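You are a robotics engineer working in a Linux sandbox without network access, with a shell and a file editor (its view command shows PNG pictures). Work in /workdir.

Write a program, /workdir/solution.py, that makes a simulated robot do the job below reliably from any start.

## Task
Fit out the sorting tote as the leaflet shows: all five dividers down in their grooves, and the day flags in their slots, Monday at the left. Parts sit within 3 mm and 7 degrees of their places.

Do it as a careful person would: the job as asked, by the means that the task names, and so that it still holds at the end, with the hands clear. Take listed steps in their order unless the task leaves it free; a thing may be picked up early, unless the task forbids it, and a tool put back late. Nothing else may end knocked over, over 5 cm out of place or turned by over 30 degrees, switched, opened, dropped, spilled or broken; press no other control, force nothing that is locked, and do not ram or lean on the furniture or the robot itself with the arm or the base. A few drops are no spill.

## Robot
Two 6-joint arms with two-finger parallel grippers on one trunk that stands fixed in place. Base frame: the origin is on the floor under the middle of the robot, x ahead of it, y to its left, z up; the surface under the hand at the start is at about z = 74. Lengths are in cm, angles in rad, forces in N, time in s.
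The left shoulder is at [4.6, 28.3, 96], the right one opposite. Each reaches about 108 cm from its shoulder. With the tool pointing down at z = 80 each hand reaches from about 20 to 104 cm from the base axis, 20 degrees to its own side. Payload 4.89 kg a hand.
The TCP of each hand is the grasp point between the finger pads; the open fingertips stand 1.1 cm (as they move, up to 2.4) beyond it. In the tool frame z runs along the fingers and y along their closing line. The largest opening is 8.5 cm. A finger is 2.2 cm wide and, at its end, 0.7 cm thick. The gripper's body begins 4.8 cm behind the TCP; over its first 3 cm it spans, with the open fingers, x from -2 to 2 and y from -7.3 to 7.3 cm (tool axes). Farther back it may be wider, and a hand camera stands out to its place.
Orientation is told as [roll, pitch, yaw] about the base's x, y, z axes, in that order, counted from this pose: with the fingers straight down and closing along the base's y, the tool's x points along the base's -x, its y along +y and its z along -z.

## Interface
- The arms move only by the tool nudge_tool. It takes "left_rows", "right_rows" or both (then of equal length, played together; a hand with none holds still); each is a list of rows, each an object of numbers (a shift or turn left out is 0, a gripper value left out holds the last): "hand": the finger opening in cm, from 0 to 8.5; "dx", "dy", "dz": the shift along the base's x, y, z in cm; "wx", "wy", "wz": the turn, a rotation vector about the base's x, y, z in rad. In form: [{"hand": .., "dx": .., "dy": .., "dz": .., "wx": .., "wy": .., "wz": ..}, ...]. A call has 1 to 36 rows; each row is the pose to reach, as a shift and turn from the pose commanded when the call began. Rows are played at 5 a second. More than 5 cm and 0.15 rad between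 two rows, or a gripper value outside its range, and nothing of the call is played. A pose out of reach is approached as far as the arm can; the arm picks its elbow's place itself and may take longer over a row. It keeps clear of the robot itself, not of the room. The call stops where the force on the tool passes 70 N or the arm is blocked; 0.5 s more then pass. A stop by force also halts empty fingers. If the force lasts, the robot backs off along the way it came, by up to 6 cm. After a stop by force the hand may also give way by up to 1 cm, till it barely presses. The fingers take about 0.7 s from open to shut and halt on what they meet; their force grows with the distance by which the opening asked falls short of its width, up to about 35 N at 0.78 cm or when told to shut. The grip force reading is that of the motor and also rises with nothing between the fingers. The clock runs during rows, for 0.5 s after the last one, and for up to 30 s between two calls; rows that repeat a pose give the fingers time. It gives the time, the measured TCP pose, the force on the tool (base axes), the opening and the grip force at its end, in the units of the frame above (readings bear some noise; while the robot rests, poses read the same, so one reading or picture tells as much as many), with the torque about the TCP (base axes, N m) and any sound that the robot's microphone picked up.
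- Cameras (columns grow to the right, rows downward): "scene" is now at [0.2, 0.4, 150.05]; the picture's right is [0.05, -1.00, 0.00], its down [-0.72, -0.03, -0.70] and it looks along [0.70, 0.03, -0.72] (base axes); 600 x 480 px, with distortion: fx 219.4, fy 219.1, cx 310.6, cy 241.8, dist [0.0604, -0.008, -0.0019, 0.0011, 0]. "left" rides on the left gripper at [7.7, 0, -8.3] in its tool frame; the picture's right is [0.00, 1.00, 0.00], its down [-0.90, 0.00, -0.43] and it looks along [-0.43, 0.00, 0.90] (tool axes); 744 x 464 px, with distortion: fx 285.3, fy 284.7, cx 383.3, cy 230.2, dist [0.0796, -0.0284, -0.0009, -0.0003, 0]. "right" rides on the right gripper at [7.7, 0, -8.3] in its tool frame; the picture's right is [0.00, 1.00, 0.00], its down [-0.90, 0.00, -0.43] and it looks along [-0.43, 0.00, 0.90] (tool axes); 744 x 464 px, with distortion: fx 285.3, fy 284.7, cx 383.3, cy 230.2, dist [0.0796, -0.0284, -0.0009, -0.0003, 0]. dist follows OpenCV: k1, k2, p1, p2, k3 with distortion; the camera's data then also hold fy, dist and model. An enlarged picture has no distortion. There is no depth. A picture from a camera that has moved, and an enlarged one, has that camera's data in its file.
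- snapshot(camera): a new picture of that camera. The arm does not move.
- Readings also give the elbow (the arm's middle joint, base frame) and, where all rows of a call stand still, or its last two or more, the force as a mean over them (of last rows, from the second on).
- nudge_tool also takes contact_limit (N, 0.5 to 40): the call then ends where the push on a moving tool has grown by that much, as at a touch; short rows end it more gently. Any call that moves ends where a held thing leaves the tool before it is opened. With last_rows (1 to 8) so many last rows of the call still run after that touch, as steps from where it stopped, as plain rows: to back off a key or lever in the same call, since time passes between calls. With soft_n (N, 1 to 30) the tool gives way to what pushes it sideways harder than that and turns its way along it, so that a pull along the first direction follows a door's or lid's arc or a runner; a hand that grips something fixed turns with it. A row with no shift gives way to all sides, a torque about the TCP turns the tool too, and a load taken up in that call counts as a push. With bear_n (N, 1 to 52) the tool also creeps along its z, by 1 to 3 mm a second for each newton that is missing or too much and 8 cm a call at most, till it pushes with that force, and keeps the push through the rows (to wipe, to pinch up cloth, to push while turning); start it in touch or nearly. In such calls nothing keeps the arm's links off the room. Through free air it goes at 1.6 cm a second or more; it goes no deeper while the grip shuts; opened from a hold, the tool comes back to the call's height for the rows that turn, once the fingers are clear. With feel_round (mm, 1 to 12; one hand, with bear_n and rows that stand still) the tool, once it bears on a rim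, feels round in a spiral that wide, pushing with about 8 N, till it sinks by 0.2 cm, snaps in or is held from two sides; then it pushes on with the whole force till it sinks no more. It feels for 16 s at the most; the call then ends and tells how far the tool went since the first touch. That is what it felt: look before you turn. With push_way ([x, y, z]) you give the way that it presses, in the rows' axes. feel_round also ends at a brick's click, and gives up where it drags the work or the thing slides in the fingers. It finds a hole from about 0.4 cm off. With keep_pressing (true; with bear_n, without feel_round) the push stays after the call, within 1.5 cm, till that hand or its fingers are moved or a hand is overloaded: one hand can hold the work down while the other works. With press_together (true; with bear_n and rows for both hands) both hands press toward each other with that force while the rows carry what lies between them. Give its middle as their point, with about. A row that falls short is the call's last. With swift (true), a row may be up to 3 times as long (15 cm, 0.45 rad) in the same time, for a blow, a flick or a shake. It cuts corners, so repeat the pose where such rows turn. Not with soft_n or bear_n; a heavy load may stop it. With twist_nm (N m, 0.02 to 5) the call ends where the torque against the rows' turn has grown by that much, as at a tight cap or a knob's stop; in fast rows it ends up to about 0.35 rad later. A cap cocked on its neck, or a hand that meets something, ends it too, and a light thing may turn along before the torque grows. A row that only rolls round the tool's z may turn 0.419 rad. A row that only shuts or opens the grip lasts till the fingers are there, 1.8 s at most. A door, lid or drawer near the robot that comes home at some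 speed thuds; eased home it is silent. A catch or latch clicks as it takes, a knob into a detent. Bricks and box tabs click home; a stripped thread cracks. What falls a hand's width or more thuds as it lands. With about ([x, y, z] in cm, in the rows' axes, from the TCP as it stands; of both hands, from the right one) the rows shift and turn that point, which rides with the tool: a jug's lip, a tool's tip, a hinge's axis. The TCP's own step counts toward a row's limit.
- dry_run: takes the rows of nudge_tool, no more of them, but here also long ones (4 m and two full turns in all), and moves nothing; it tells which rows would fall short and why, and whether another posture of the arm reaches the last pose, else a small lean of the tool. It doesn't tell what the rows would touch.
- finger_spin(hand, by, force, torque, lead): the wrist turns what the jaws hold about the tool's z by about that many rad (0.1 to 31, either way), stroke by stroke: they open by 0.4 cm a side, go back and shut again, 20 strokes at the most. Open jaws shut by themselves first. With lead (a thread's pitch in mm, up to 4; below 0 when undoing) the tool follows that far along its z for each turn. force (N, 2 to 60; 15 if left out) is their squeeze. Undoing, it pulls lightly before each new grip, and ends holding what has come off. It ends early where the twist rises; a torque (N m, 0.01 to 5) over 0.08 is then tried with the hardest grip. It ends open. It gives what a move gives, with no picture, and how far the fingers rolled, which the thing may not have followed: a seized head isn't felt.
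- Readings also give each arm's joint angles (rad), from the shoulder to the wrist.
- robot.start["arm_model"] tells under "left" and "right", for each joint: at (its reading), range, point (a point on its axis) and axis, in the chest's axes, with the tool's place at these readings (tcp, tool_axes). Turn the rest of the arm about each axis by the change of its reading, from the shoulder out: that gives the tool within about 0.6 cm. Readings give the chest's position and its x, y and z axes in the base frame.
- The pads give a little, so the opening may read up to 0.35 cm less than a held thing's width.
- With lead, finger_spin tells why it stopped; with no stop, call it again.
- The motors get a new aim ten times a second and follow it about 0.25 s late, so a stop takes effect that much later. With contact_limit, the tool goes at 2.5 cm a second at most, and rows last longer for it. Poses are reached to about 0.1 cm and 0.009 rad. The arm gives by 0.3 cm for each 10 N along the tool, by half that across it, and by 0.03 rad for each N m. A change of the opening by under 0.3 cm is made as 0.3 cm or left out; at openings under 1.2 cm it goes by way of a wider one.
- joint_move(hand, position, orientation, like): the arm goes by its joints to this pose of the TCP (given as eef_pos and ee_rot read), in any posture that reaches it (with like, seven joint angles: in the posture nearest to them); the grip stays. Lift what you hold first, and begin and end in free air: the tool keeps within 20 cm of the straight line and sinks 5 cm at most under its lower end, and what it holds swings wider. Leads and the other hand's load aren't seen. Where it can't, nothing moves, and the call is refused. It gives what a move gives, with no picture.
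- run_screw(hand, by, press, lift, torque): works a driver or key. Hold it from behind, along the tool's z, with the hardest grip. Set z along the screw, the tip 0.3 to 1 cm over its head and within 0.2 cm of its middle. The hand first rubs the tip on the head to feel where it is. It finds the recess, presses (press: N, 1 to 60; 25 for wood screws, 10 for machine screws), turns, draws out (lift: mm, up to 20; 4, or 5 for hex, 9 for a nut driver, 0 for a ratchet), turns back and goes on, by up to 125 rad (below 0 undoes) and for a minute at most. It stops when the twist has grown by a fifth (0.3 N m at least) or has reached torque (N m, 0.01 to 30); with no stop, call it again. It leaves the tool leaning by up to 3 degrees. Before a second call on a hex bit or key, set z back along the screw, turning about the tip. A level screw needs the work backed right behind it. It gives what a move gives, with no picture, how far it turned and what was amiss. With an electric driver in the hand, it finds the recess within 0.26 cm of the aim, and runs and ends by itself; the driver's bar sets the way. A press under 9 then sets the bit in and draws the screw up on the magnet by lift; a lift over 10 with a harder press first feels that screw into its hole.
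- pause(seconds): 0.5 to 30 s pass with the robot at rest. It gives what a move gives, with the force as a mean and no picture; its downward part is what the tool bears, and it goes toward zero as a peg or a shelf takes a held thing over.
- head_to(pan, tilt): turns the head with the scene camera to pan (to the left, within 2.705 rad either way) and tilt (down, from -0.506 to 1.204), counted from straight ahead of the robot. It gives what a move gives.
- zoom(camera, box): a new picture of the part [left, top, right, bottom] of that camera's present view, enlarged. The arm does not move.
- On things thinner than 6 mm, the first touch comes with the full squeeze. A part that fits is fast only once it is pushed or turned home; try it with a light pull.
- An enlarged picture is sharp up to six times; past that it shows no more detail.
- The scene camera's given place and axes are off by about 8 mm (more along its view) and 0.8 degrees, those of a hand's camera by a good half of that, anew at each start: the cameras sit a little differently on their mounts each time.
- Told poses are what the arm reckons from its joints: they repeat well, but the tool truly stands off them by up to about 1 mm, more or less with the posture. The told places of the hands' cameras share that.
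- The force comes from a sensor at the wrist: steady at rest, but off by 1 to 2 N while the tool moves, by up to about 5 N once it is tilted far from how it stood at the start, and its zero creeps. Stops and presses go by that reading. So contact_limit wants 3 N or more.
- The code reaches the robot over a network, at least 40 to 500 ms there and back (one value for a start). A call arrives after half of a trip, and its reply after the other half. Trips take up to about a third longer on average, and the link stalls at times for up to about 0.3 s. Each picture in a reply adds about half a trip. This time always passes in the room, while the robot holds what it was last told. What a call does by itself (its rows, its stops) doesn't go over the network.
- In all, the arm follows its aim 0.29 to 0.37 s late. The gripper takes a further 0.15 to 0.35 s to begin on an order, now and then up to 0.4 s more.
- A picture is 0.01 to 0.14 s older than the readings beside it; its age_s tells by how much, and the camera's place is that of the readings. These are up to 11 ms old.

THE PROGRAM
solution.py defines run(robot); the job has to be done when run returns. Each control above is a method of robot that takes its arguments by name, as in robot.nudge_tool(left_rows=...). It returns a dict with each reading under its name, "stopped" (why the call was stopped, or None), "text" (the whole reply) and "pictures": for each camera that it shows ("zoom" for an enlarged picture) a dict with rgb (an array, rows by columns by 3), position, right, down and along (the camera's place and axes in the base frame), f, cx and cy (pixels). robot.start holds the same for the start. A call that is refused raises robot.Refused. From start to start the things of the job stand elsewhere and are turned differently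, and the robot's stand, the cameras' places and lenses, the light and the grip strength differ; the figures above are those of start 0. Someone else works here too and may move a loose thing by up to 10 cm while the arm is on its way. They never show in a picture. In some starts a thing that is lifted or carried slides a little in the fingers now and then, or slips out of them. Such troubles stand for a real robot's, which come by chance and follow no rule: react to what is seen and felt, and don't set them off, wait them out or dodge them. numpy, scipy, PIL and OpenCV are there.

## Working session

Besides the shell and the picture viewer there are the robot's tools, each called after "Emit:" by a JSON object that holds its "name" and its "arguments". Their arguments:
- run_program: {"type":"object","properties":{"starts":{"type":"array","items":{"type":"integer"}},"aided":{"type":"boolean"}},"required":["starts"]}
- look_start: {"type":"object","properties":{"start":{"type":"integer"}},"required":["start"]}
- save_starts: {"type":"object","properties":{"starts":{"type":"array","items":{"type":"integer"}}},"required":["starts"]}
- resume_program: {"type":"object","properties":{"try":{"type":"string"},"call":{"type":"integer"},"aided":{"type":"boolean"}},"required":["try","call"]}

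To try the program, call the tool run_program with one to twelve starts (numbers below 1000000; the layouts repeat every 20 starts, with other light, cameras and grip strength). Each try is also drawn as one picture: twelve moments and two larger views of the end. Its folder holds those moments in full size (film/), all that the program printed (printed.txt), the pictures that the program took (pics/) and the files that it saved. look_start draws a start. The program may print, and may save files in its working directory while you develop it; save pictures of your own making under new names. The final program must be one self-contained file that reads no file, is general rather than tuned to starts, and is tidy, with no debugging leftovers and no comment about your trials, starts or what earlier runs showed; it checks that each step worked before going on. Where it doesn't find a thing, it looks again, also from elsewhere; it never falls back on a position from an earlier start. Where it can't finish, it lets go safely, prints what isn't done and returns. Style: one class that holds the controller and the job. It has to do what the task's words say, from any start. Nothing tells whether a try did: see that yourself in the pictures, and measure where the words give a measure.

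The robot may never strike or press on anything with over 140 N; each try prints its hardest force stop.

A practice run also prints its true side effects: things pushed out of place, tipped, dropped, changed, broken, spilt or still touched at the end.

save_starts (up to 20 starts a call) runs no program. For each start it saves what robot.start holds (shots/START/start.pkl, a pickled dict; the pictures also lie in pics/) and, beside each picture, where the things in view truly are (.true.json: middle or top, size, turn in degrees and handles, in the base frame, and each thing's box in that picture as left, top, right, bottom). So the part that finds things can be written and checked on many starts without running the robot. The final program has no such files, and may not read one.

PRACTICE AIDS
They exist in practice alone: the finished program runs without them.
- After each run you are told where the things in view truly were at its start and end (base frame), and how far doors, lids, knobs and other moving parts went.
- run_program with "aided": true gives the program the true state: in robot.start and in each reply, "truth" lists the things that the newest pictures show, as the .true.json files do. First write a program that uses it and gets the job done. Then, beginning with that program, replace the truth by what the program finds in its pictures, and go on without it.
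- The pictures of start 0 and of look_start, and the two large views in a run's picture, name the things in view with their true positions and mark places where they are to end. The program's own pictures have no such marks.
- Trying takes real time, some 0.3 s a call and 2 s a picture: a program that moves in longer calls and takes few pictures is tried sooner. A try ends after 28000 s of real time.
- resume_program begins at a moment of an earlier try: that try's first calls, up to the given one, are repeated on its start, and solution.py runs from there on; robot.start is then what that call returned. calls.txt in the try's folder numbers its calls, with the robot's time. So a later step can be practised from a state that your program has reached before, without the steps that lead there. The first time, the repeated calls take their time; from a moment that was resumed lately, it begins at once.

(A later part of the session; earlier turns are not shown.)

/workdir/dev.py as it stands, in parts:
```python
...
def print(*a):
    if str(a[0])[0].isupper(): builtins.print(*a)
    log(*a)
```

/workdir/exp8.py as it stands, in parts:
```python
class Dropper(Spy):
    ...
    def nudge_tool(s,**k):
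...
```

```bash
cd /workdir && ls runs/026_start239 && grep -n "#18[0-9] \|#19[0-9] \|#20[0-1] " runs/026_start239/log.txt | head -3; awk '/#178 /,/#201 /' runs/026_start239/log.txt | cut -c1-300
```

```text
calls.txt
film
film.png
fits.pkl
log.txt
pics
printed.txt
solution.py
353:  #180 t356.2 r n6 d(-0.00,-10.01,0.00) 8.5 cl -> [62.57, -26.01, 98.97] [0.0, -0.002, 0.005] F[0.8, 0.5, 0.6] T[-0.07, 0.12, -0.01] gap8.53  
382:  #182 t362.1 r n17 d(4.52,11.61,-12.54) 2.6 cl -> [67.04, -14.39, 86.47] [0.0, -0.002, 1.457] F[0.9, -0.5, 0.6] T[0.06, 0.12, -0.02] gap2.65  
384:  #184 t365.1 r n7 d(-0.39,-2.96,-3.49) 2.6 cl10 -> [66.67, -17.36, 83.01] [0.0, -0.002, 1.457] F[1.0, 0.1, 1.2] T[-0.01, 0.16, 0.0] gap2.65  
  #178 t354.1 r n15 d(14.52,30.02,-1.01) 8.5 cl -> [62.53, -15.95, 98.99] [-0.002, -0.002, 0.005] F[0.6, -0.3, 0.7] T[0.04, 0.07, -0.01] gap8.53  
  #180 t356.2 r n6 d(-0.00,-10.01,0.00) 8.5 cl -> [62.57, -26.01, 98.97] [0.0, -0.002, 0.005] F[0.8, 0.5, 0.6] T[-0.07, 0.12, -0.01] gap8.53  
 fit62 [42, 43] flag red [66.73 -17.36 74.85 | -0.001 -0.000 1.459] d[-0.49 0.26 -0.05 | -0.001 -0.000 0.030] seen 232 share 0.72 span 1.0 sp [0.035 0.039 0.045 0.003 0.003 0.006]
 fit63 [42, 43] flag red [66.51 -19.15 74.91 | -0.000 0.000 1.471] d[-0.34 -0.15 0.01 | -0.000 0.000 0.342] seen 78 share 0.25 span 0.5 sp [0.038 0.047 0.048 0.003 0.003 0.022]
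 fit64 [42, 43] flag red [67.69 -14.74 74.90 | -0.000 -0.000 0.988] d[0.31 0.08 0.00 | -0.000 -0.000 -0.041] seen 55 share 0.17 span 0.6 sp [0.052 0.051 0.05  0.003 0.003 0.028]
 fit65 [42, 43] flag red [65.35 -15.84 74.90 | 0.000 -0.000 3.086] d[-0.41 -0.08 -0.00 | 0.000 -0.000 0.116] seen 46 share 0.15 span 0.5 sp [0.044 0.058 0.049 0.003 0.003 0.039]
 fit66 [42, 43] flag red [67.92 -19.22 74.91 | 0.000 -0.000 2.780] d[0.76 -0.19 0.01 | 0.000 -0.000 0.309] seen 51 share 0.17 span 0.4 sp [0.044 0.055 0.049 0.003 0.003 0.027]
 fit67 [42, 43] flag yellow [66.01 -23.51 74.86 | -0.002 0.000 1.459] d[0.07 -0.02 -0.04 | -0.002 0.000 -0.112] seen 233 share 0.74 span 1.0 sp [0.034 0.039 0.046 0.003 0.003 0.007]
 fit68 [42, 43] flag yellow [66.36 -25.46 74.90 | 0.000 0.000 1.941] d[0.30 -0.00 -0.00 | 0.000 0.000 -0.230] seen 52 share 0.17 span 0.6 sp [0.054 0.041 0.049 0.003 0.003 0.022]
 fit69 [42, 43] flag yellow [66.91 -21.78 74.91 | -0.000 -0.000 0.806] d[-0.34 -0.15 0.01 | -0.000 -0.000 0.076] seen 42 share 0.13 span 0.6 sp [0.051 0.044 0.049 0.003 0.003 0.028]
 fit70 [42, 43] flag yellow [64.71 -21.64 74.91 | 0.000 -0.000 2.792] d[-0.79 0.60 0.01 | 0.000 -0.000 0.521] seen 53 share 0.18 span 0.3 sp [0.05  0.115 0.049 0.003 0.003 0.072]
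 fit71 [42, 43] flag yellow [64.32 -24.85 74.90 | 0.001 0.000 -0.066] d[0.54 0.16 0.00 | 0.001 0.000 -0.395] seen 63 share 0.21 span 0.3 sp [0.044 0.08  0.048 0.003 0.003 0.046]
 fit72 [42, 43] flag red [66.73 -17.36 74.85 | -0.001 -0.000 1.459] d[-0.49 0.26 -0.05 | -0.001 -0.000 0.030] seen 232 share 0.72 span 1.0 sp [0.035 0.039 0.045 0.003 0.003 0.006]
 fit73 [42, 43] flag red [66.51 -19.15 74.91 | -0.000 0.000 1.471] d[-0.34 -0.15 0.01 | -0.000 0.000 0.342] seen 78 share 0.25 span 0.5 sp [0.038 0.047 0.048 0.003 0.003 0.022]
 fit74 [42, 43] flag red [67.69 -14.74 74.90 | -0.000 -0.000 0.988] d[0.31 0.08 0.00 | -0.000 -0.000 -0.041] seen 55 share 0.17 span 0.6 sp [0.052 0.051 0.05  0.003 0.003 0.028]
 fit75 [42, 43] flag red [65.35 -15.84 74.90 | 0.000 -0.000 3.086] d[-0.41 -0.08 -0.00 | 0.000 -0.000 0.116] seen 46 share 0.15 span 0.5 sp [0.044 0.058 0.049 0.003 0.003 0.039]
 fit76 [42, 43] flag red [67.92 -19.22 74.91 | 0.000 -0.000 2.780] d[0.76 -0.19 0.01 | 0.000 -0.000 0.309] seen 51 share 0.17 span 0.4 sp [0.044 0.055 0.049 0.003 0.003 0.027]
 fit77 [42, 43] flag purple [59.12 -13.35 74.86 | -0.002 -0.000 1.438] d[-0.44 0.21 -0.04 | -0.002 -0.000 -0.132] seen 246 share 0.84 span 1.0 sp [0.036 0.033 0.047 0.003 0.003 0.004]
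 fit78 [42, 43] flag purple [58.90 -15.01 74.89 | -0.001 0.000 1.440] d[0.08 -0.08 -0.01 | -0.001 0.000 0.311] seen 102 share 0.35 span 0.7 sp [0.048 0.035 0.049 0.003 0.003 0.012]
 fit79 [42, 43] flag purple [59.56 -11.11 74.90 | -0.000 -0.000 1.356] d[-0.46 -0.38 0.00 | -0.000 -0.000 -0.514] seen 67 share 0.23 span 0.7 sp [0.055 0.038 0.049 0.003 0.003 0.016]
 fit80 [42, 43] flag purple [88.93 -8.38 74.90 | 0.000 0.000 0.629] d[0.00 0.00 0.00 | 0.000 0.000 -0.000] seen 0 share 0.00 span 0.0 sp [2.    1.    0.05  0.003 0.003 0.3  ]
 fit81 [42, 43] flag orange [58.41 -19.59 74.88 | -0.002 0.000 1.457] d[-0.02 0.12 -0.02 | -0.002 0.000 -0.072] seen 259 share 0.89 span 1.0 sp [0.034 0.032 0.047 0.002 0.003 0.005]
 fit82 [42, 43] flag orange [58.61 -17.72 74.89 | -0.001 -0.000 1.467] d[-0.27 0.19 -0.01 | -0.001 -0.000 -0.104] seen 88 share 0.30 span 0.7 sp [0.047 0.034 0.049 0.003 0.003 0.011]
 fit83 [42, 43] flag orange [58.24 -21.14 74.89 | -0.001 -0.000 1.461] d[0.62 0.17 -0.01 | -0.001 -0.000 -0.310] seen 114 share 0.39 span 0.7 sp [0.05  0.034 0.049 0.003 0.003 0.01 ]
 fit84 [42, 43] flag green [57.78 -25.72 74.87 | -0.001 0.001 1.476] d[-0.01 0.21 -0.03 | -0.001 0.001 -0.094] seen 205 share 0.70 span 1.0 sp [0.034 0.033 0.046 0.003 0.003 0.005]
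 fit85 [42, 43] flag green [57.73 -27.81 74.90 | -0.000 -0.000 1.457] d[0.09 0.26 0.00 | -0.000 -0.000 -0.313] seen 77 share 0.25 span 0.7 sp [0.043 0.036 0.049 0.003 0.003 0.016]
 fit86 [42, 43] flag green [57.95 -23.46 74.90 | -0.001 -0.000 1.475] d[0.08 -0.24 -0.00 | -0.001 -0.000 -0.296] seen 62 share 0.21 span 0.5 sp [0.086 0.042 0.05  0.003 0.003 0.021]
 fit87 [42, 43] flag green [88.93 -4.91 74.90 | 0.000 0.000 1.029] d[0.00 0.00 0.00 | 0.000 0.000 0.000] seen 0 share 0.00 span 0.0 sp [2.    1.    0.05  0.003 0.003 0.3  ]
 fit88 [42, 43] flag green [87.86 -6.51 74.90 | 0.000 0.000 0.929] d[0.00 0.00 0.00 | 0.000 0.000 -0.000] seen 0 share 0.00 span 0.0 sp [2.    1.    0.05  0.003 0.003 0.3  ]
> search red flag = [66.73 -17.36 74.85 | -0.001 -0.000 1.459] 
  #182 t362.1 r n17 d(4.52,11.61,-12.54) 2.6 cl -> [67.04, -14.39, 86.47] [0.0, -0.002, 1.457] F[0.9, -0.5, 0.6] T[0.06, 0.12, -0.02] gap2.65  
 fit89 [44] flag red [66.67 -17.34 74.87 | -0.001 -0.000 1.462] d[0.01 0.06 0.01 | -0.001 -0.000 0.003] seen 99 share 0.68 span 1.0 sp [0.046 0.036 0.047 0.003 0.003 0.004]
  #184 t365.1 r n7 d(-0.39,-2.96,-3.49) 2.6 cl10 -> [66.67, -17.36, 83.01] [0.0, -0.002, 1.457] F[1.0, 0.1, 1.2] T[-0.01, 0.16, 0.0] gap2.65  
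  #185 t367.6 r n9 d(0.00,-0.00,-3.50)  cl6 -> [66.69, -17.35, 79.49] [0.0, -0.002, 1.457] F[1.1, -0.5, 0.7] T[0.07, 0.17, 0.01] gap2.65  
  #186 t369.1 r n1 d(0.00,0.00,0.00) 0.0 cl -> [66.7, -17.35, 79.5] [0.0, -0.002, 1.466] F[0.8, -0.4, 0.9] T[0.05, 0.13, 0.02] gap0.81  
> take red flag = True held [-0.00 0.00 -4.63 | 0.000 0.002 0.000]
> fetch red flag = True held [-0.00 0.00 -4.63 | 0.000 0.002 0.000]
  #187 t371.2 r n7 d(0.00,0.00,7.27)  cl -> [66.66, -17.36, 86.72] [0.0, -0.002, 1.466] F[0.6, -0.2, -0.2] T[0.04, 0.1, -0.02] gap0.81  
    TRUE red day flag [66.7, -17.3, 84.2] yaw -96.0 tilt 0 [82.1, 86.3] was [66.7, -17.3, 77.0] -96.0
  #188 t372.4 r n2 d(0.00,0.01,0.01)  cl -> [66.66, -17.36, 86.71] [0.0, -0.002, 1.466] F[0.7, -0.3, 0.1] T[0.05, 0.11, -0.01] gap0.81  
  #189 t375.3 r n11 d(7.09,11.37,0.01)  cl -> [73.71, -5.97, 86.74] [0.002, -0.002, 1.566] F[0.6, -0.1, 0.7] T[0.01, 0.08, 0.01] gap0.81  
    TRUE red day flag [73.7, -6.0, 84.2] yaw -90.0 tilt 0 [82.1, 86.3] was [66.7, -17.3, 84.2] -96.0
  #190 t379.6 r n22 d(-0.03,28.38,-0.00)  cl -> [73.6, 19.6, 86.72] [-0.007, -0.007, 1.574] F[0.8, -0.7, 0.4] T[0.1, 0.12, 0.0] gap0.81  
    TRUE red day flag [73.6, 19.6, 84.2] yaw -90.0 tilt 0 [82.1, 86.3] was [73.7, -6.0, 84.2] -90.0
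> carry red flag = False held [-0.00 0.00 -4.63 | 0.000 0.002 0.000]
  #191 t380.8 r n6 d(0.00,0.00,7.28)  cl -> [73.51, 19.47, 88.37] [-0.009, -0.009, 1.574] F[1.1, 0.1, 0.7] T[-0.01, 0.16, -0.02] gap0.81  
    TRUE red day flag [73.5, 19.5, 85.9] yaw -90.0 tilt 1 [83.7, 88.0] was [73.6, 19.6, 84.2] -90.0
> travel  = False 
> bring red flag = False held [-0.00 0.00 -4.63 | 0.000 0.002 0.000]
> obtain red flag = False held [-0.00 0.00 -4.63 | 0.000 0.002 0.000]
> put_down  = None 
  #192 t381.9 r n5 d(0.00,0.00,5.63)  cl -> [73.29, 19.3, 90.14] [-0.016, -0.007, 1.574] F[0.9, -0.4, 0.4] T[0.06, 0.13, 0.0] gap0.81  
    TRUE red day flag [73.4, 19.3, 87.6] yaw -90.0 tilt 1 [85.5, 89.8] was [73.5, 19.5, 85.9] -90.0
> travel  = False 
  #193 t389.8 r n36 d(-3.06,-16.91,-5.16)  cl5 -> [70.28, 2.42, 84.95] [-0.007, -0.011, 1.522] F[1.1, 0.2, 0.7] T[-0.02, 0.17, -0.01] gap0.81  
    TRUE red day flag [70.3, 2.4, 82.5] yaw -93.0 tilt 1 [80.3, 84.6] was [73.4, 19.3, 87.6] -90.0
  #194 t393.0 r n36 d(-3.06,-16.91,-5.16)  cl5 -> [69.34, -2.67, 83.61] [-0.005, -0.003, 1.506] F[0.9, -1.6, 3.0] T[0.05, 0.08, -0.01] gap0.81 STOP  the force on the tool changed by as muc 
    TRUE sorting tote [66.1, 5.3, 76.5] yaw -92.0 tilt 0 [74.0, 79.0] was [66.4, 10.0, 76.5] -90.0
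    TRUE long divider [65.3, 5.4, 77.4] yaw -92.0 tilt 0 [74.4, 80.4] was [65.7, 10.0, 77.4] -90.0
    TRUE short divider [65.7, 14.7, 77.4] yaw -2.0 tilt 0 [74.4, 80.4] 
    TRUE short divider [65.4, 8.5, 77.4] yaw -2.0 tilt 0 [74.4, 80.4] 
    TRUE short divider [65.2, 2.3, 77.4] yaw -2.0 tilt 0 [74.4, 80.4] 
    TRUE short divider [65.0, -3.9, 77.4] yaw -2.0 tilt 0 [74.4, 80.4] 
    TRUE red day flag [69.4, -2.7, 81.1] yaw -94.0 tilt 0 [79.0, 83.2] was [70.3, 2.4, 82.5] -93.0
  #195 t394.4 r n1 d(0.00,0.00,0.00) 2.41 cl -> [69.34, -2.59, 83.44] [-0.003, -0.003, 1.506] F[0.9, -0.5, 0.6] T[0.07, 0.13, -0.01] gap2.39  
    TRUE red day flag [69.3, -0.3, 76.3] yaw 158.0 tilt 90 [74.4, 78.2] was [69.4, -2.7, 81.1] -94.0
  #196 t395.9 r n4 d(-0.03,-0.01,5.00)  cl -> [69.32, -2.6, 88.46] [-0.005, -0.003, 1.506] F[0.9, -0.5, 0.4] T[0.08, 0.14, -0.02] gap2.39  
    TRUE red day flag [69.3, -0.3, 76.3] yaw -5.0 tilt 90 [74.4, 78.2] was [69.3, -0.3, 76.3] 158.0
> put_down  = None 
  #197 t397.0 r n2 d(0.00,0.00,1.44)  cl -> [69.3, -2.59, 89.9] [-0.005, -0.003, 1.506] F[0.4, -0.2, 0.1] T[0.02, 0.05, 0.0] gap2.39  
  #198 t402.1 r n22 d(-21.31,-43.36,10.03)  cl -> [48.03, -45.98, 99.92] [0.003, -0.005, -0.002] F[1.0, 0.6, 0.4] T[-0.08, 0.16, -0.02] gap2.39  
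 fit90 [45] tote blue [66.03 5.37 74.01 | 0.000 0.000 -0.038] d[1.03 -0.06 0.01 | 0.000 0.000 -0.067] seen 188 share 1.00 span 1.0 sp [0.136 0.138 0.029 0.    0.    0.002]
> find_tote  = obj 
 fit91 [45] leaflet grey [77.46 7.76 73.54 | 0.310 -0.011 1.564] d[2.39 -1.50 0.00 | 0.000 -0.012 -0.003] seen 39 share 0.15 span 0.2 sp [0.298 0.348 0.03  0.003 0.007 0.059]
 fit92 [45] leaflet grey [75.92 2.53 74.04 | 0.310 -0.006 1.571] d[1.16 0.12 -0.00 | 0.000 -0.006 0.002] seen 8 share 0.03 span 0.1 sp [0.593 1.978 0.03  0.003 0.014 0.06 ]
 fit93 [45] leaflet grey [78.42 8.25 73.24 | 0.310 0.011 1.528] d[-1.12 -2.51 0.00 | 0.000 -0.002 -0.044] seen 55 share 0.21 span 0.2 sp [0.185 0.403 0.03  0.003 0.006 0.036]
 fit94 [45] leaflet grey [76.57 -3.48 73.83 | 0.310 -0.001 1.572] d[-0.85 -0.57 0.00 | 0.000 -0.001 0.002] seen 4 share 0.01 span 0.1 sp [0.326 0.449 0.03  0.003 0.01  0.059]
 fit95 [45] leaflet grey [76.04 13.49 74.00 | 0.310 -0.000 1.571] d[0.12 -0.01 0.00 | -0.000 -0.000 0.000] seen 2 share 0.01 span 0.1 sp [0.502 1.995 0.03  0.003 0.02  0.06 ]
 fit96 [45] leaflet grey [75.99 -5.93 74.01 | 0.310 -0.009 1.569] d[0.70 0.04 0.00 | 0.000 -0.010 0.001] seen 9 share 0.03 span 0.1 sp [0.354 1.992 0.03  0.003 0.006 0.06 ]
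 fit97 [45] leaflet grey [76.03 17.18 74.00 | 0.310 -0.002 1.570] d[-0.19 0.01 -0.00 | -0.000 -0.002 -0.000] seen 2 share 0.01 span 0.1 sp [0.267 1.998 0.03  0.003 0.01  0.06 ]
 fit98 [45] leaflet grey [79.45 5.36 73.87 | 0.310 0.001 1.569] d[-0.01 -0.44 0.00 | -0.000 -0.000 -0.002] seen 53 share 0.20 span 0.6 sp [0.201 0.336 0.03  0.003 0.017 0.033]
 fit99 [45] leaflet grey [79.58 1.03 73.82 | 0.310 0.008 1.545] d[-0.34 -0.58 0.00 | -0.000 0.000 -0.027] seen 62 share 0.21 span 0.7 sp [0.187 0.337 0.03  0.003 0.01  0.021]
 fit100 [45] leaflet grey [79.16 8.04 73.96 | 0.310 -0.010 1.580] d[-1.32 -0.13 0.01 | 0.000 -0.007 0.012] seen 95 share 0.39 span 0.5 sp [0.151 0.159 0.029 0.003 0.007 0.014]
 fit101 [45] leaflet grey [79.47 -3.54 73.86 | 0.310 0.011 1.543] d[-0.91 -0.46 0.00 | -0.000 0.002 -0.030] seen 61 share 0.19 span 0.7 sp [0.172 0.336 0.03  0.003 0.009 0.019]
 fit102 [45] leaflet grey [79.47 13.78 73.86 | 0.310 0.000 1.570] d[0.41 -0.46 0.00 | 0.000 0.000 -0.001] seen 45 share 0.18 span 0.5 sp [0.19  0.337 0.03  0.003 0.017 0.033]
 fit103 [45] leaflet grey [79.42 -5.47 73.88 | 0.310 -0.010 1.563] d[1.16 -0.41 0.00 | 0.000 -0.011 -0.004] seen 67 share 0.21 span 0.7 sp [0.162 0.338 0.03  0.003 0.005 0.012]
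 fit104 [45] leaflet grey [79.46 16.28 73.86 | 0.310 -0.000 1.571] d[-1.09 -0.46 0.00 | -0.000 -0.000 0.000] seen 39 share 0.16 span 0.5 sp [0.192 0.338 0.03  0.003 0.017 0.034]
> find_leaflet  = [79.16 8.04 73.96 | 0.310 -0.010 1.580] 
  #200 t407.2 r n17 d(11.33,36.32,-0.98) 8.5 cl -> [59.34, -9.68, 98.97] [-0.002, -0.002, -0.002] F[0.5, -0.3, 0.8] T[0.05, 0.07, -0.02] gap8.48  
  #202 t409.6 r n7 d(0.00,14.00,0.01) 8.5 cl -> [59.33, 4.35, 98.97] [-0.004, -0.002, -0.002] F[1.1, -0.5, 1.3] T[0.07, 0.15, -0.01] gap8.48  
  #204 t411.7 r n6 d(10.00,-0.01,0.01) 8.5 cl -> [69.31, 4.33, 98.97] [-0.004, -0.002, -0.002] F[0.6, -0.2, 0.4] T[0.03, 0.07, 0.0] gap8.48  
  #206 t414.0 r n7 d(0.01,-14.00,0.01) 8.5 cl -> [69.34, -9.65, 98.95] [0.002, -0.004, -0.002] F[0.7, 0.0, 0.9] T[0.0, 0.11, 0.01] gap8.48  
  #208 t418.7 r n19 d(-21.34,-36.34,1.02)  cl -> [47.98, -46.0, 100.0] [0.002, -0.004, -0.002] F[0.7, 0.1, 0.5] T[-0.01, 0.09, -0.01] gap8.48  
> survey  = list5 
 fit105 [46, 47, 48, 49, 50] flag red [66.67 -17.34 74.87 | -0.001 -0.000 1.462] d[0.00 0.00 0.00 | 0.000 0.000 -0.000] seen 0 share 0.00 span 0.0 sp [2.    1.    0.05  0.003 0.003 0.3  ]
 fit106 [46, 47, 48, 49, 50] flag red [69.04 -0.23 79.10 | -2.857 0.171 -1.948] d[-0.39 0.11 0.01 | 0.015 0.132 -0.159] seen 296 share 0.42 span 1.0 sp [0.037 0.025 0.092 0.006 0.011 0.007]
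 fit107 [46, 47, 48, 49, 50] flag red [70.36 1.70 77.59 | -2.515 -1.076 -2.567] d[-0.11 0.38 0.01 | 0.160 -0.103 0.001] seen 284 share 0.36 span 1.0 sp [0.115 0.029 0.031 0.01  0.016 0.005]
 fit108 [46, 47, 48, 49, 50] flag red [70.13 -0.22 74.00 | -0.174 -0.062 1.233] d[-0.79 0.30 -0.89 | 0.112 0.226 0.228] seen 319 share 0.50 span 0.9 sp [0.049 0.037 0.089 0.007 0.012 0.006]
 fit109 [46, 47, 48, 49, 50] flag red [68.73 -2.17 76.42 | -0.825 1.254 0.347] d[-0.08 -0.12 -0.13 | -0.150 0.095 0.019] seen 412 share 0.54 span 1.0 sp [0.096 0.026 0.026 0.004 0.013 0.006]
 fit110 [46, 47, 48, 49, 50] flag red [70.12 2.39 78.94 | -2.800 -0.487 -2.120] d[1.68 1.10 -0.36 | 0.327 -0.434 -0.023] seen 262 share 0.42 span 1.0 sp [0.088 0.029 0.091 0.006 0.018 0.008]
 fit111 [46, 47, 48, 49, 50] flag red [71.42 1.78 74.42 | -0.361 -0.551 1.388] d[-0.17 -0.19 0.04 | -0.114 0.056 0.299] seen 191 share 0.34 span 1.0 sp [0.132 0.059 0.133 0.014 0.04  0.01 ]
 fit112 [46, 47, 48, 49, 50] flag red [69.90 -0.70 75.22 | -0.328 0.807 1.042] d[-0.35 -0.23 0.11 | -0.331 -0.114 0.042] seen 212 share 0.35 span 1.0 sp [0.12  0.033 0.067 0.008 0.022 0.007]
 fit113 [46, 47, 48, 49, 50] flag red [69.20 -0.46 78.76 | -2.933 0.690 -1.799] d[-0.03 0.38 -1.18 | -0.012 -0.071 -0.231] seen 229 share 0.40 span 0.9 sp [0.061 0.033 0.084 0.007 0.019 0.009]
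< truncated lines 116-1760 >
...hare 0.36 span 1.0 sp [0.131 0.03  0.065 0.01  0.018 0.008]
 fit1207 [456, 457, 458, 459, 460] flag red [69.55 0.91 79.57 | -2.965 0.071 -1.927] d[0.13 0.65 -0.82 | -0.005 0.158 -0.392] seen 252 share 0.48 span 0.7 sp [0.091 0.031 0.127 0.009 0.02  0.009]
 fit1208 [456, 457, 458, 459, 460] flag red [70.27 -1.02 76.98 | 0.899 -0.149 -2.105] d[0.46 0.27 0.97 | -0.066 0.336 0.045] seen 169 share 0.27 span 1.0 sp [0.112 0.066 0.072 0.008 0.014 0.01 ]
 fit1209 [456, 457, 458, 459, 460] flag red [71.74 0.87 76.46 | 1.167 0.578 -1.238] d[0.65 0.20 0.15 | 0.059 -0.147 -0.144] seen 148 share 0.22 span 0.9 sp [0.05  0.073 0.11  0.008 0.019 0.011]
 fit1210 [456, 457, 458, 459, 460] flag red [69.43 1.38 77.81 | 2.209 0.173 0.757] d[0.23 0.01 0.66 | 0.107 0.090 0.087] seen 146 share 0.30 span 0.8 sp [0.101 0.077 0.055 0.013 0.02  0.009]
 fit1211 [456, 457, 458, 459, 460] flag red [68.74 -0.81 77.51 | 1.978 -0.534 1.979] d[-0.01 -0.13 0.53 | -0.006 -0.108 0.076] seen 82 share 0.21 span 0.8 sp [0.061 0.082 0.127 0.016 0.036 0.016]
  #1022 t1909.6 r n19 d(11.74,39.34,-1.00) 8.5 cl -> [59.74, -6.68, 98.99] [0.0, 0.002, 0.0] F[0.3, 0.5, 0.6] T[-0.05, 0.06, 0.01] gap8.48  
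  #1024 t1912.1 r n7 d(0.00,14.01,0.00) 8.5 cl -> [59.75, 7.37, 99.0] [0.0, 0.002, 0.0] F[0.7, 0.6, -0.1] T[-0.06, 0.13, 0.01] gap8.48  
  #1026 t1914.4 r n6 d(10.00,-0.01,0.00) 8.5 cl -> [69.77, 7.33, 99.02] [0.0, 0.002, 0.0] F[0.3, 0.8, 0.5] T[-0.1, 0.07, 0.02] gap8.48  
  #1028 t1916.7 r n7 d(-0.01,-13.99,-0.01) 8.5 cl -> [69.74, -6.67, 99.06] [0.002, 0.0, 0.0] F[0.7, 0.5, 0.4] T[-0.04, 0.13, -0.01] gap8.48  
  #1030 t1921.7 r n20 d(-21.74,-39.34,0.98)  cl -> [48.03, -45.99, 99.93] [0.0, 0.002, 0.0] F[0.7, 0.9, 0.4] T[-0.1, 0.13, 0.01] gap8.48  
> survey  = list5 
 fit1212 [461, 462, 463, 464, 465] flag red [68.61 -2.29 76.25 | -1.561 1.549 -0.369] d[0.00 0.06 -0.07 | -0.004 -0.012 0.034] seen 354 share 0.58 span 0.7 sp [0.06  0.031 0.025 0.003 0.004 0.006]
 fit1213 [461, 462, 463, 464, 465] flag red [69.42 -1.44 74.54 | -0.232 0.370 0.993] d[0.55 0.15 0.12 | -0.019 -0.197 0.087] seen 187 share 0.30 span 1.0 sp [0.057 0.027 0.062 0.003 0.016 0.004]
 fit1214 [461, 462, 463, 464, 465] flag red [68.57 -2.48 76.82 | -2.138 1.284 -1.031] d[0.78 -0.27 0.32 | -0.120 -0.434 -0.015] seen 249 share 0.36 span 1.0 sp [0.072 0.026 0.033 0.003 0.004 0.004]
 fit1215 [461, 462, 463, 464, 465] flag red [69.64 0.47 78.43 | -2.810 -0.427 -2.321] d[0.11 0.03 -0.21 | 0.030 -0.102 0.054] seen 124 share 0.19 span 0.9 sp [0.083 0.024 0.084 0.005 0.025 0.004]
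 fit1216 [461, 462, 463, 464, 465] flag red [70.71 1.07 75.65 | -0.549 -1.113 1.515] d[0.48 0.15 -0.22 | 0.021 -0.165 -0.005] seen 147 share 0.20 span 0.7 sp [0.082 0.026 0.061 0.005 0.015 0.005]
 fit1217 [461, 462, 463, 464, 465] flag red [69.90 1.54 79.14 | -2.879 -0.621 -2.243] d[-0.40 0.21 0.13 | 0.047 0.009 -0.053] seen 157 share 0.24 span 0.9 sp [0.067 0.025 0.057 0.003 0.012 0.004]
 fit1218 [461, 462, 463, 464, 465] flag red [70.81 1.68 75.78 | -0.472 -1.023 1.469] d[-0.47 0.23 -0.80 | 0.042 -0.136 0.065] seen 178 share 0.26 span 1.0 sp [0.069 0.027 0.06  0.004 0.011 0.003]
 fit1219 [461, 462, 463, 464, 465] flag red [69.54 -1.21 75.96 | -0.357 0.514 0.987] d[0.32 -0.35 -0.11 | -0.191 -0.111 0.106] seen 135 share 0.20 span 1.0 sp [0.095 0.025 0.1   0.003 0.019 0.004]
 fit1220 [461, 462, 463, 464, 465] flag red [68.84 -1.54 78.36 | -2.895 0.817 -1.769] d[0.61 -0.44 0.47 | -0.189 0.074 -0.107] seen 140 share 0.24 span 1.0 sp [0.078 0.035 0.083 0.007 0.017 0.004]
 fit1221 [461, 462, 463, 464, 465] flag red [70.44 0.58 73.99 | -0.167 -0.006 1.188] d[-0.79 -0.10 -0.38 | -0.091 0.157 -0.050] seen 233 share 0.42 span 0.8 sp [0.035 0.037 0.086 0.005 0.006 0.003]
 fit1222 [461, 462, 463, 464, 465] flag red [69.44 -1.06 76.13 | -1.516 1.409 -0.319] d[0.04 0.13 -0.20 | 0.028 0.157 -0.078] seen 171 share 0.28 span 1.0 sp [0.127 0.037 0.05  0.009 0.028 0.003]
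 fit1223 [461, 462, 463, 464, 465] flag red [70.00 0.74 78.12 | -3.007 0.304 -1.760] d[0.12 0.03 0.48 | 0.028 -0.157 -0.114] seen 100 share 0.23 span 0.6 sp [0.034 0.04  0.093 0.02  0.015 0.013]
 fit1224 [461, 462, 463, 464, 465] flag red [70.88 2.90 76.34 | -1.860 -1.415 3.067] d[-0.51 0.05 0.20 | -0.022 0.119 0.067] seen 253 share 0.47 span 1.0 sp [0.075 0.032 0.026 0.004 0.007 0.004]
 fit1225 [461, 462, 463, 464, 465] flag red [68.26 1.10 79.34 | -2.477 -0.099 -2.387] d[0.30 -0.10 -0.32 | -0.116 -0.067 0.036] seen 133 share 0.18 span 0.8 sp [0.047 0.039 0.065 0.006 0.01  0.003]
 fit1226 [461, 462, 463, 464, 465] flag red [70.50 1.10 77.58 | -1.248 -0.844 1.979] d[0.33 -0.14 0.47 | -0.034 0.082 -0.099] seen 137 share 0.18 span 1.0 sp [0.066 0.036 0.049 0.003 0.012 0.005]
 fit1227 [461, 462, 463, 464, 465] flag red [70.14 -1.44 75.40 | -0.654 0.075 0.786] d[0.07 0.44 -0.48 | 0.123 -0.106 -0.030] seen 113 share 0.16 span 0.8 sp [0.042 0.037 0.087 0.006 0.012 0.004]
 fit1228 [461, 462, 463, 464, 465] flag red [68.09 -1.90 77.38 | -1.701 0.795 -0.792] d[0.70 0.02 0.03 | -0.041 -0.154 -0.004] seen 107 share 0.15 span 1.0 sp [0.079 0.042 0.034 0.004 0.016 0.006]
  #1032 t1931.2 r n20 d(8.00,44.37,-0.98) 8.5 cl -> [55.98, -1.63, 98.97] [0.003, -0.003, 0.0] F[0.4, 0.1, 0.4] T[0.01, 0.07, 0.01] gap8.48  
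  #1034 t1933.5 r n7 d(0.01,14.00,0.01) 8.5 cl -> [56.01, 12.37, 99.04] [0.003, -0.003, 0.0] F[0.5, 0.5, 0.2] T[-0.05, 0.08, 0.0] gap8.48  
  #1036 t1935.6 r n6 d(10.00,0.00,-0.01) 8.5 cl -> [66.04, 12.36, 98.96] [0.002, 0.0, 0.0] F[0.2, 0.3, 0.6] T[-0.02, 0.05, 0.03] gap8.48  
  #1038 t1938.0 r n7 d(-0.01,-14.00,0.01) 8.5 cl -> [65.98, -1.63, 98.99] [0.002, -0.001, 0.0] F[0.6, 1.0, 0.1] T[-0.12, 0.11, 0.0] gap8.48  
  #1040 t1943.1 r n21 d(-18.00,-44.37,1.00)  cl -> [48.0, -46.01, 100.03] [0.002, 0.0, 0.0] F[0.6, 0.9, 0.5] T[-0.1, 0.14, 0.0] gap8.48  
> survey  = list5 
 fit1229 [466, 467, 468, 469, 470] flag red [69.60 -1.74 74.52 | -0.351 0.384 0.852] d[0.44 0.27 0.00 | 0.089 -0.220 -0.026] seen 251 share 0.42 span 1.0 sp [0.073 0.039 0.084 0.007 0.024 0.008]
 fit1230 [466, 467, 468, 469, 470] flag red [68.57 -1.95 77.26 | -2.494 0.899 -1.610] d[0.26 -0.04 0.27 | 0.035 -0.063 0.031] seen 239 share 0.43 span 1.0 sp [0.102 0.03  0.063 0.009 0.025 0.008]
 fit1231 [466, 467, 468, 469, 470] flag red [69.74 0.60 78.37 | -2.872 -0.368 -2.235] d[0.28 -0.23 -0.22 | -0.140 -0.255 -0.015] seen 174 share 0.33 span 1.0 sp [0.098 0.048 0.124 0.009 0.022 0.009]
 fit1232 [466, 467, 468, 469, 470] flag red [71.06 0.63 75.42 | -0.639 -0.954 1.460] d[0.22 -0.16 -0.07 | -0.079 -0.085 -0.097] seen 230 share 0.36 span 1.0 sp [0.122 0.035 0.081 0.008 0.025 0.008]
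 fit1233 [466, 467, 468, 469, 470] flag red [68.20 -1.19 79.17 | -2.525 0.807 -1.516] d[-0.16 -0.36 -0.17 | -0.107 0.023 -0.065] seen 202 share 0.32 span 1.0 sp [0.127 0.029 0.105 0.005 0.028 0.007]
 fit1234 [466, 467, 468, 469, 470] flag red [69.64 1.46 79.27 | -2.716 -0.511 -2.376] d[-0.16 -0.24 0.15 | -0.062 -0.017 -0.003] seen 228 share 0.36 span 1.0 sp [0.091 0.03  0.088 0.006 0.019 0.008]
 fit1235 [466, 467, 468, 469, 470] flag red [71.17 1.36 75.92 | -0.788 -0.948 1.687] d[-0.67 -0.11 -0.64 | -0.013 -0.108 -0.002] seen 259 share 0.41 span 1.0 sp [0.101 0.033 0.067 0.008 0.018 0.007]
 fit1236 [466, 467, 468, 469, 470] flag red [69.23 -1.63 76.31 | -0.588 0.589 0.722] d[-0.44 -0.20 -0.20 | -0.078 0.069 0.007] seen 169 share 0.27 span 1.0 sp [0.106 0.03  0.115 0.007 0.034 0.008]
 fit1237 [466, 467, 468, 469, 470] flag red [69.06 0.89 79.32 | 2.709 -0.091 1.342] d[-0.28 0.14 0.27 | -0.008 0.004 0.211] seen 216 share 0.38 span 0.8 sp [0.043 0.033 0.129 0.007 0.011 0.012]
 fit1238 [466, 467, 468, 469, 470] flag red [69.27 -1.04 77.98 | 1.487 -1.061 3.020] d[0.50 -0.17 -0.10 | -0.156 -0.040 -0.075] seen 229 share 0.30 span 1.0 sp [0.179 0.028 0.035 0.011 0.018 0.008]
 fit1239 [466, 467, 468, 469, 470] flag red [71.35 0.85 74.88 | 0.485 0.136 -1.823] d[0.23 0.34 -1.05 | 0.062 0.035 -0.251] seen 268 share 0.45 span 0.8 sp [0.039 0.033 0.103 0.007 0.008 0.011]
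 fit1240 [466, 467, 468, 469, 470] flag red [70.82 3.04 77.12 | 1.836 1.071 -0.015] d[0.86 0.73 0.16 | 0.245 0.011 0.067] seen 315 share 0.45 span 1.0 sp [0.095 0.04  0.029 0.01  0.007 0.007]
 fit1241 [466, 467, 468, 469, 470] flag red [69.24 -1.06 77.68 | 1.478 -0.428 -3.137] d[-0.22 0.09 0.22 | 0.035 0.184 -0.000] seen 153 share 0.21 span 0.9 sp [0.093 0.07  0.035 0.024 0.014 0.011]
 fit1242 [466, 467, 468, 469, 470] flag red [70.91 0.81 77.00 | 1.099 0.011 -1.605] d[-0.28 -0.07 0.44 | -0.024 0.153 0.102] seen 188 share 0.27 span 0.8 sp [0.031 0.063 0.096 0.009 0.008 0.015]
 fit1243 [466, 467, 468, 469, 470] flag red [68.94 3.17 78.89 | 1.742 0.453 -0.190] d[-1.31 0.53 -0.13 | 0.126 0.007 -0.009] seen 226 share 0.34 span 0.7 sp [0.1   0.076 0.035 0.014 0.016 0.011]
 fit1244 [466, 467, 468, 469, 470] flag red [67.93 0.93 79.01 | 2.275 -0.092 1.446] d[-0.16 0.49 0.24 | 0.266 0.105 0.011] seen 177 share 0.29 span 0.8 sp [0.045 0.049 0.108 0.008 0.011 0.014]
  #1042 t1952.1 r n19 d(12.13,39.35,-1.01) 8.5 cl -> [60.11, -6.62, 99.0] [0.002, 0.0, 0.0] F[0.7, 0.7, 0.6] T[-0.08, 0.1, 0.0] gap8.48  
  #1044 t1954.4 r n7 d(0.01,13.99,0.00) 8.5 cl -> [60.11, 7.36, 98.98] [-0.002, 0.0, -0.002] F[0.4, 0.4, 0.5] T[-0.03, 0.08, 0.0] gap8.48  
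  #1046 t1956.6 r n6 d(10.01,-0.00,0.01) 8.5 cl -> [70.14, 7.33, 99.0] [-0.002, 0.0, -0.002] F[0.2, 0.4, 0.2] T[-0.05, 0.05, 0.0] gap8.48  
  #1048 t1959.0 r n7 d(-0.00,-13.99,0.00) 8.5 cl -> [70.16, -6.65, 99.05] [0.0, 0.0, -0.002] F[0.6, 1.1, 0.2] T[-0.14, 0.11, -0.01] gap8.48  
  #1050 t1963.9 r n20 d(-22.14,-39.35,0.98)  cl -> [48.03, -46.0, 99.99] [-0.002, 0.0, -0.002] F[1.1, 1.1, 0.8] T[-0.13, 0.21, 0.0] gap8.48  
> survey  = list5 
 fit1245 [471, 472, 473, 474, 475] flag red [71.24 2.87 76.68 | 1.883 1.155 -0.036] d[0.59 0.20 0.12 | 0.066 -0.030 -0.079] seen 205 share 0.31 span 0.9 sp [0.077 0.028 0.027 0.005 0.007 0.005]
 fit1246 [471, 472, 473, 474, 475] flag red [69.26 -1.78 74.81 | -0.336 0.530 0.788] d[0.33 0.10 0.05 | 0.007 -0.059 -0.070] seen 140 share 0.21 span 1.0 sp [0.067 0.026 0.061 0.003 0.011 0.004]
 fit1247 [471, 472, 473, 474, 475] flag red [68.55 -2.46 76.87 | -2.201 1.279 -1.107] d[0.94 -0.16 0.45 | -0.091 -0.477 0.006] seen 215 share 0.32 span 1.0 sp [0.072 0.025 0.036 0.004 0.012 0.004]
 fit1248 [471, 472, 473, 474, 475] flag red [69.68 0.58 78.51 | -2.815 -0.456 -2.319] d[0.10 0.02 -0.24 | -0.000 -0.139 0.066] seen 134 share 0.20 span 0.9 sp [0.067 0.024 0.07  0.004 0.016 0.004]
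 fit1249 [471, 472, 473, 474, 475] flag red [70.55 0.95 75.71 | -0.619 -1.150 1.690] d[0.49 0.18 -0.10 | 0.081 -0.304 0.015] seen 134 share 0.18 span 0.8 sp [0.127 0.03  0.064 0.007 0.025 0.004]
 fit1250 [471, 472, 473, 474, 475] flag red [69.95 1.61 79.01 | -2.749 -0.628 -2.369] d[-0.21 0.25 0.39 | 0.112 -0.088 -0.068] seen 144 share 0.22 span 1.0 sp [0.062 0.024 0.055 0.004 0.01  0.004]
 fit1251 [471, 472, 473, 474, 475] flag red [70.78 1.57 76.40 | -0.480 -0.892 1.391] d[0.01 0.31 -0.25 | 0.070 -0.137 0.084] seen 78 share 0.12 span 0.9 sp [0.098 0.03  0.089 0.007 0.017 0.005]
 fit1252 [471, 472, 473, 474, 475] flag red [69.42 -1.18 76.15 | -0.455 0.799 0.730] d[0.40 -0.29 -0.19 | -0.147 0.085 0.088] seen 94 share 0.14 span 0.9 sp [0.11  0.026 0.062 0.006 0.016 0.006]
 fit1253 [471, 472, 473, 474, 475] flag red [68.92 -0.87 78.39 | -2.579 0.815 -1.620] d[0.59 -0.32 0.91 | -0.071 -0.121 -0.200] seen 148 share 0.24 span 1.0 sp [0.075 0.024 0.082 0.004 0.012 0.004]
 fit1254 [471, 472, 473, 474, 475] flag red [69.30 -1.24 77.53 | -2.924 1.103 -1.647] d[-0.57 -0.10 -0.28 | -0.131 0.151 -0.199] seen 113 share 0.20 span 0.9 sp [0.083 0.035 0.048 0.008 0.014 0.004]
 fit1255 [471, 472, 473, 474, 475] flag red [69.72 1.12 79.30 | -2.978 -0.178 -1.985] d[0.66 0.60 -0.80 | 0.207 -0.109 -0.026] seen 205 share 0.36 span 0.9 sp [0.035 0.03  0.089 0.004 0.006 0.004]
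 fit1256 [471, 472, 473, 474, 475] flag red [70.93 2.83 76.26 | -1.599 -1.417 2.787] d[0.58 0.14 -0.08 | 0.007 -0.298 0.198] seen 257 share 0.47 span 1.0 sp [0.074 0.031 0.026 0.003 0.006 0.004]
 fit1257 [471, 472, 473, 474, 475] flag red [70.40 0.63 74.05 | -0.156 -0.016 1.194] d[0.68 -0.41 -0.04 | -0.213 -0.302 0.074] seen 231 share 0.42 span 0.8 sp [0.036 0.036 0.084 0.005 0.006 0.004]
 fit1258 [471, 472, 473, 474, 475] flag red [70.04 3.65 78.46 | -1.230 -0.806 2.410] d[1.97 0.25 0.97 | 0.310 -0.450 -0.186] seen 140 share 0.19 span 1.0 sp [0.096 0.046 0.063 0.007 0.02  0.005]
 fit1259 [471, 472, 473, 474, 475] flag red [69.90 -0.37 77.54 | -0.833 0.405 0.798] d[-0.62 -0.20 0.36 | 0.066 -0.161 0.196] seen 99 share 0.14 span 0.9 sp [0.069 0.042 0.074 0.006 0.017 0.006]
 fit1260 [471, 472, 473, 474, 475] flag red [67.87 -0.80 79.16 | -1.588 0.760 -0.399] d[0.71 -0.58 -0.91 | -0.205 -0.688 0.154] seen 110 share 0.14 span 0.7 sp [0.121 0.063 0.045 0.009 0.013 0.007]
 fit1261 [471, 472, 473, 474, 475] flag red [68.46 3.42 79.26 | -2.032 -0.567 -2.565] d[0.54 0.36 -0.53 | 0.107 0.092 -0.212] seen 78 share 0.11 span 1.0 sp [0.103 0.062 0.056 0.012 0.021 0.006]
  #1052 t1970.6 r n5 d(8.00,0.37,-1.00) 8.5 cl -> [56.06, -45.65, 98.96] [-0.002, 0.0, 0.0] F[0.4, 0.5, 0.8] T[-0.04, 0.09, 0.01] gap8.48  
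  #1054 t1972.9 r n7 d(-0.02,14.01,0.01) 8.5 cl -> [56.02, -31.6, 98.98] [-0.002, 0.0, -0.002] F[0.7, 0.3, -0.1] T[0.0, 0.1, 0.02] gap8.48  
  #1056 t1975.0 r n6 d(10.00,-0.01,0.01) 8.5 cl -> [65.98, -31.63, 99.0] [-0.002, 0.0, -0.002] F[0.5, 0.6, 0.5] T[-0.06, 0.09, 0.01] gap8.48  
  #1058 t1977.3 r n7 d(0.01,-14.00,0.00) 8.5 cl -> [66.03, -45.66, 98.99] [0.0, 0.0, -0.002] F[0.7, 0.8, 0.2] T[-0.08, 0.12, 0.01] gap8.48  
  #1060 t1980.1 r n9 d(-18.02,-0.36,1.00)  cl -> [47.95, -45.99, 100.02] [-0.002, 0.0, -0.002] F[1.1, 0.5, 0.2] T[-0.03, 0.2, -0.01] gap8.48  
> survey  = list5 
  #1062 t1983.6 l n12 d(8.01,-23.64,-0.99) 8.5 cl -> [56.03, 22.34, 99.05] [0.0, 0.0, 0.0] F[0.2, -1.0, 1.3] T[0.15, 0.06, 0.0] gap8.53  
  #1064 t1986.0 l n7 d(-0.01,14.01,-0.02) 8.5 cl -> [56.02, 36.41, 99.01] [-0.002, 0.0, 0.0] F[1.0, -1.6, 0.2] T[0.23, 0.16, 0.0] gap8.53  
  #1066 t1988.1 l n6 d(10.00,-0.01,-0.00) 8.5 cl -> [66.03, 36.39, 99.01] [-0.002, 0.0, 0.0] F[0.6, -0.6, 1.3] T[0.08, 0.11, 0.0] gap8.53  
  #1068 t1990.4 l n7 d(-0.01,-14.01,-0.00) 8.5 cl -> [65.96, 22.34, 99.04] [0.0, 0.0, 0.0] F[0.9, -0.3, 1.6] T[0.06, 0.16, 0.0] gap8.53  
  #1070 t1994.2 l n14 d(-17.99,23.64,0.99)  cl -> [47.97, 46.02, 99.95] [-0.002, 0.0, 0.0] F[0.9, -1.6, 1.1] T[0.24, 0.14, 0.02] gap8.53  
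> survey  = list5 
> find_stray red flag = None held [-0.00 0.00 -4.63 | 0.000 0.002 0.000]
> obtain red flag = False held [-0.00 0.00 -4.63 | 0.000 0.002 0.000]
> put_down  = None 
> put_down  = None 
> install red flag = False held [-0.00 0.00 -4.63 | 0.000 0.002 0.000]
> fit_out  = None 
> put_down  = None 
> put_down  = None 
Not done: red flag, orange flag, yellow flag, green flag, purple flag
real 2644 cpu 304
```

```bash
cd /workdir && cat > solution.py <<'EOF'
import numpy as np
def run(robot):
    s = robot.start
    print({k: s[k] for k in s if 'right' in k or 'left' in k})
    print(s['text'][:1500])
    rows=[{'dy':y} for y in (20,24,26,28.4,31)]
    print(robot.dry_run(right_rows=rows)['text'])
    print(robot.dry_run(right_rows=[{'dy':28.4,'dz':z} for z in (0,-2,-4,3,7)])['text'])
    for n in range(2):
        o=robot.nudge_tool(right_rows=[{'dy':14.2*(k+1)/10} for k in range(10)])
        print(o['text'][:1400])
EOF
ls -d runs/*_start19 runs/*start39 runs/*start*9 2>/dev/null | sort -u | tr '\n' ' '; for d in runs/*_start19; do [ -f $d/log.txt ] && { echo $d; grep -B3 "> carry red" $d/log.txt | cut -c1-200 | head -8; }; done
```

```text
runs/007_start9 runs/009_start9 runs/010_start9 runs/012_start19 runs/012_start9 runs/016_start129 runs/017_start9 runs/020_start19 runs/021_start9 runs/022_start9 runs/024_start239 runs/025_start239 runs/026_start239 runs/012_start19
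  #37 t94.5 r n1 d(0.00,0.00,0.00) 0.0 cl -> [66.71, -17.39, 86.66] [-0.005, 0.002, 1.466] F[-0.1, -0.1, 0.4] T[0.01, -0.02, -0.02] gap0.0  
DROPPED
   rel [-39.49 7.89 4.50 | -0.005 -0.000 -0.115] want [-39.46 7.90 4.50 | -0.001 -0.002 -0.116]
> carry red flag = False held [0.01 0.00 -4.56 | 0.000 -0.002 0.000]
runs/020_start19
```

Emit:
{"name": "resume_program", "arguments": {"try": "026_start239", "call": 189}}

```text
start 239: the program ran to its end; ended at 381 s after 4 calls; force stops 0; side effects: sorter mon is still touched; picture: runs/027_start239/film.png
truly, at the start (base frame, cm): sorting tote middle [67.2, 9.8, 76.5], turned -89.0 degrees; long divider middle [70.5, 46.4, 77.8], turned -9.0 degrees; short divider middle [69.9, 42.5, 77.8], turned -9.0 degrees; short divider middle [69.3, 38.5, 77.8], turned -9.0 degrees; short divider middle [68.7, 34.6, 77.8], turned -9.0 degrees; short divider middle [68.0, 30.6, 77.8], turned -9.0 degrees; red day flag middle [66.7, -17.3, 77.0], turned -96.0 degrees; orange day flag middle [58.4, -19.5, 77.0], turned -96.0 degrees; yellow day flag middle [66.0, -23.5, 77.0], turned -96.0 degrees; green day flag middle [57.7, -25.7, 77.0], turned -96.0 degrees; purple day flag middle [59.1, -13.4, 77.0], turned -96.0 degrees; flag stand middle [62.4, -20.0, 75.1], turned -96.0 degrees; return label middle [55.9, -44.5, 81.5], turned -90.0 degrees; divider stand middle [69.3, 38.5, 75.2], turned -99.0 degrees; label feeder middle [59.9, -44.5, 77.7], turned -90.0 degrees; charger box middle [43.3, -44.5, 75.0], turned -94.0 degrees
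truly, at the end (base frame, cm): sorting tote middle [66.4, 10.0, 76.5], turned -89.0 degrees; long divider middle [65.6, 10.0, 77.4], turned -90.0 degrees; short divider middle [65.5, 19.3, 77.4], turned 0.0 degrees; short divider middle [65.5, 13.1, 77.4], turned 0.0 degrees; short divider middle [65.6, 6.9, 77.4], turned 1.0 degrees; short divider middle [65.6, 0.7, 77.4], turned 1.0 degrees; red day flag middle [73.6, 19.5, 84.3], turned -90.0 degrees; purple day flag middle [59.1, -13.4, 77.0], turned -96.0 degrees; leaflet middle [86.7, 8.0, 88.2], turned -90.0 degrees; divider stand middle [69.3, 38.5, 75.2], turned -99.0 degrees; folded orange t-shirt middle [43.4, 67.7, 77.0], turned -89.0 degrees; folded orange t-shirt middle [43.9, 68.2, 75.0], turned -91.0 degrees; flag stand middle [62.4, -20.0, 75.1], turned -96.0 degrees
truly, parts that move: brown mailer left inner wall turns from 90 (shut) to 0 (open) degrees: 0 at the start, 0 to 0 on the way, 0 at the end
211, 1.979, 1.569, -1.253]
right_elbow: [33.91, -32.2, 126.49]
right joints allow a turn about the tool's z of: [4.189, -1.745]
chest position: [-0.01, -0.0, 96.0]
chest axes: [[1.0, 0.0, 0.0], [0.0, 1.0, 0.0], [0.0, 0.0, 1.0]]
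head pan, tilt: [0.134, 0.817]
right hand would fall short: row 3, 4, 5 (row 3: joint 3 at its end (1 is at the shoulder); short by 0.6 cm and 0.0 rad; no clear posture reaches the last pose from here; it does with the tool turned by [0.367, -0.367, 0.0] rad about the base axes)
right hand would fall short: row 1, 2, 3, 4, 5 (row 1: joint 3 at its end (1 is at the shoulder); short by 2.9 cm and 0.0 rad; no clear posture reaches the last pose from here; it does with the tool turned by [0.367, -0.367, 0.0] rad about the base axes)
clock: 378.3
left_eef_pos: [47.95, 46.02, 100.02]
left_ee_rot: [-0.002, 0.0, -0.003]
left_force: [1.0, -0.3, 1.1]
left_ft_torque: [0.06, 0.15, 0.0]
left_finger_gap: 0.0
left_gripper_force: 17.2
left_joint angles: [-0.419, -0.159, 0.0, 2.087, 1.927, 1.571, -0.424]
left_elbow: [0.09, 38.6, 138.01]
right_eef_pos: [73.76, 8.24, 86.76]
right_ee_rot: [0.002, -0.002, 1.566]
right_force: [0.7, -0.1, 0.9]
right_ft_torque: [0.02, 0.1, 0.0]
right_finger_gap: 0.81
right_gripper_force: 21.3
right_joint angles: [0.478, 0.972, 0.0, 0.829, 1.801, 1.569, -1.087]
right_elbow: [36.89, -25.21, 119.91]
right joints allow a turn about the tool's z of: [4.014, -1.92]
chest position: [-0.01, -0.0, 96.0]
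chest axes: [[1.0, 0.0001, 0.0], [-0.0001, 1.0, 0.0001], [0.0, -0.0001, 1.0]]
head pan, tilt: [0.134, 0.817]
clock: 380.8
left_eef_pos: [47.95, 46.03, 100.02]
left_ee_rot: [-0.002, 0.0, -0.003]
left_force: [0.4, -0.5, 1.0]
left_ft_torque: [0.08, 0.06, 0.01]
left_finger_gap: 0.0
left_gripper_force: 16.9
left_joint angles: [-0.421, -0.159, 0.0, 2.087, 1.927, 1.569, -0.424]
left_elbow: [0.09, 38.6, 138.01]
right_eef_pos: [73.62, 19.48, 86.74]
right_ee_rot: [-0.004, -0.002, 1.574]
right_force: [1.1, -0.2, 0.9]
right_ft_torque: [0.03, 0.15, -0.01]
right_finger_gap: 0.81
right_gripper_force: 21.0
right_joint angles: [0.59, 1.379, 0.0, 0.019, 1.401, 1.571, -0.984]
right_elbow: [40.3, -18.2, 104.11]
right hand out of reach, approached as far as the arm can: row 9 (row 9: joint 3 at its end (1 is at the shoulder); short by 1.5 cm and 0.0 rad)
right joints allow a turn about the tool's z of: [4.014, -1.92]
chest position: [-0.01, -0.0, 96.0]
chest axes: [[1.0, 0.0, 0.0], [0.0, 1.0, 0.0001], [0.0, -0.0001, 1.0]]
head pan, tilt: [0.134, 0.817]
```

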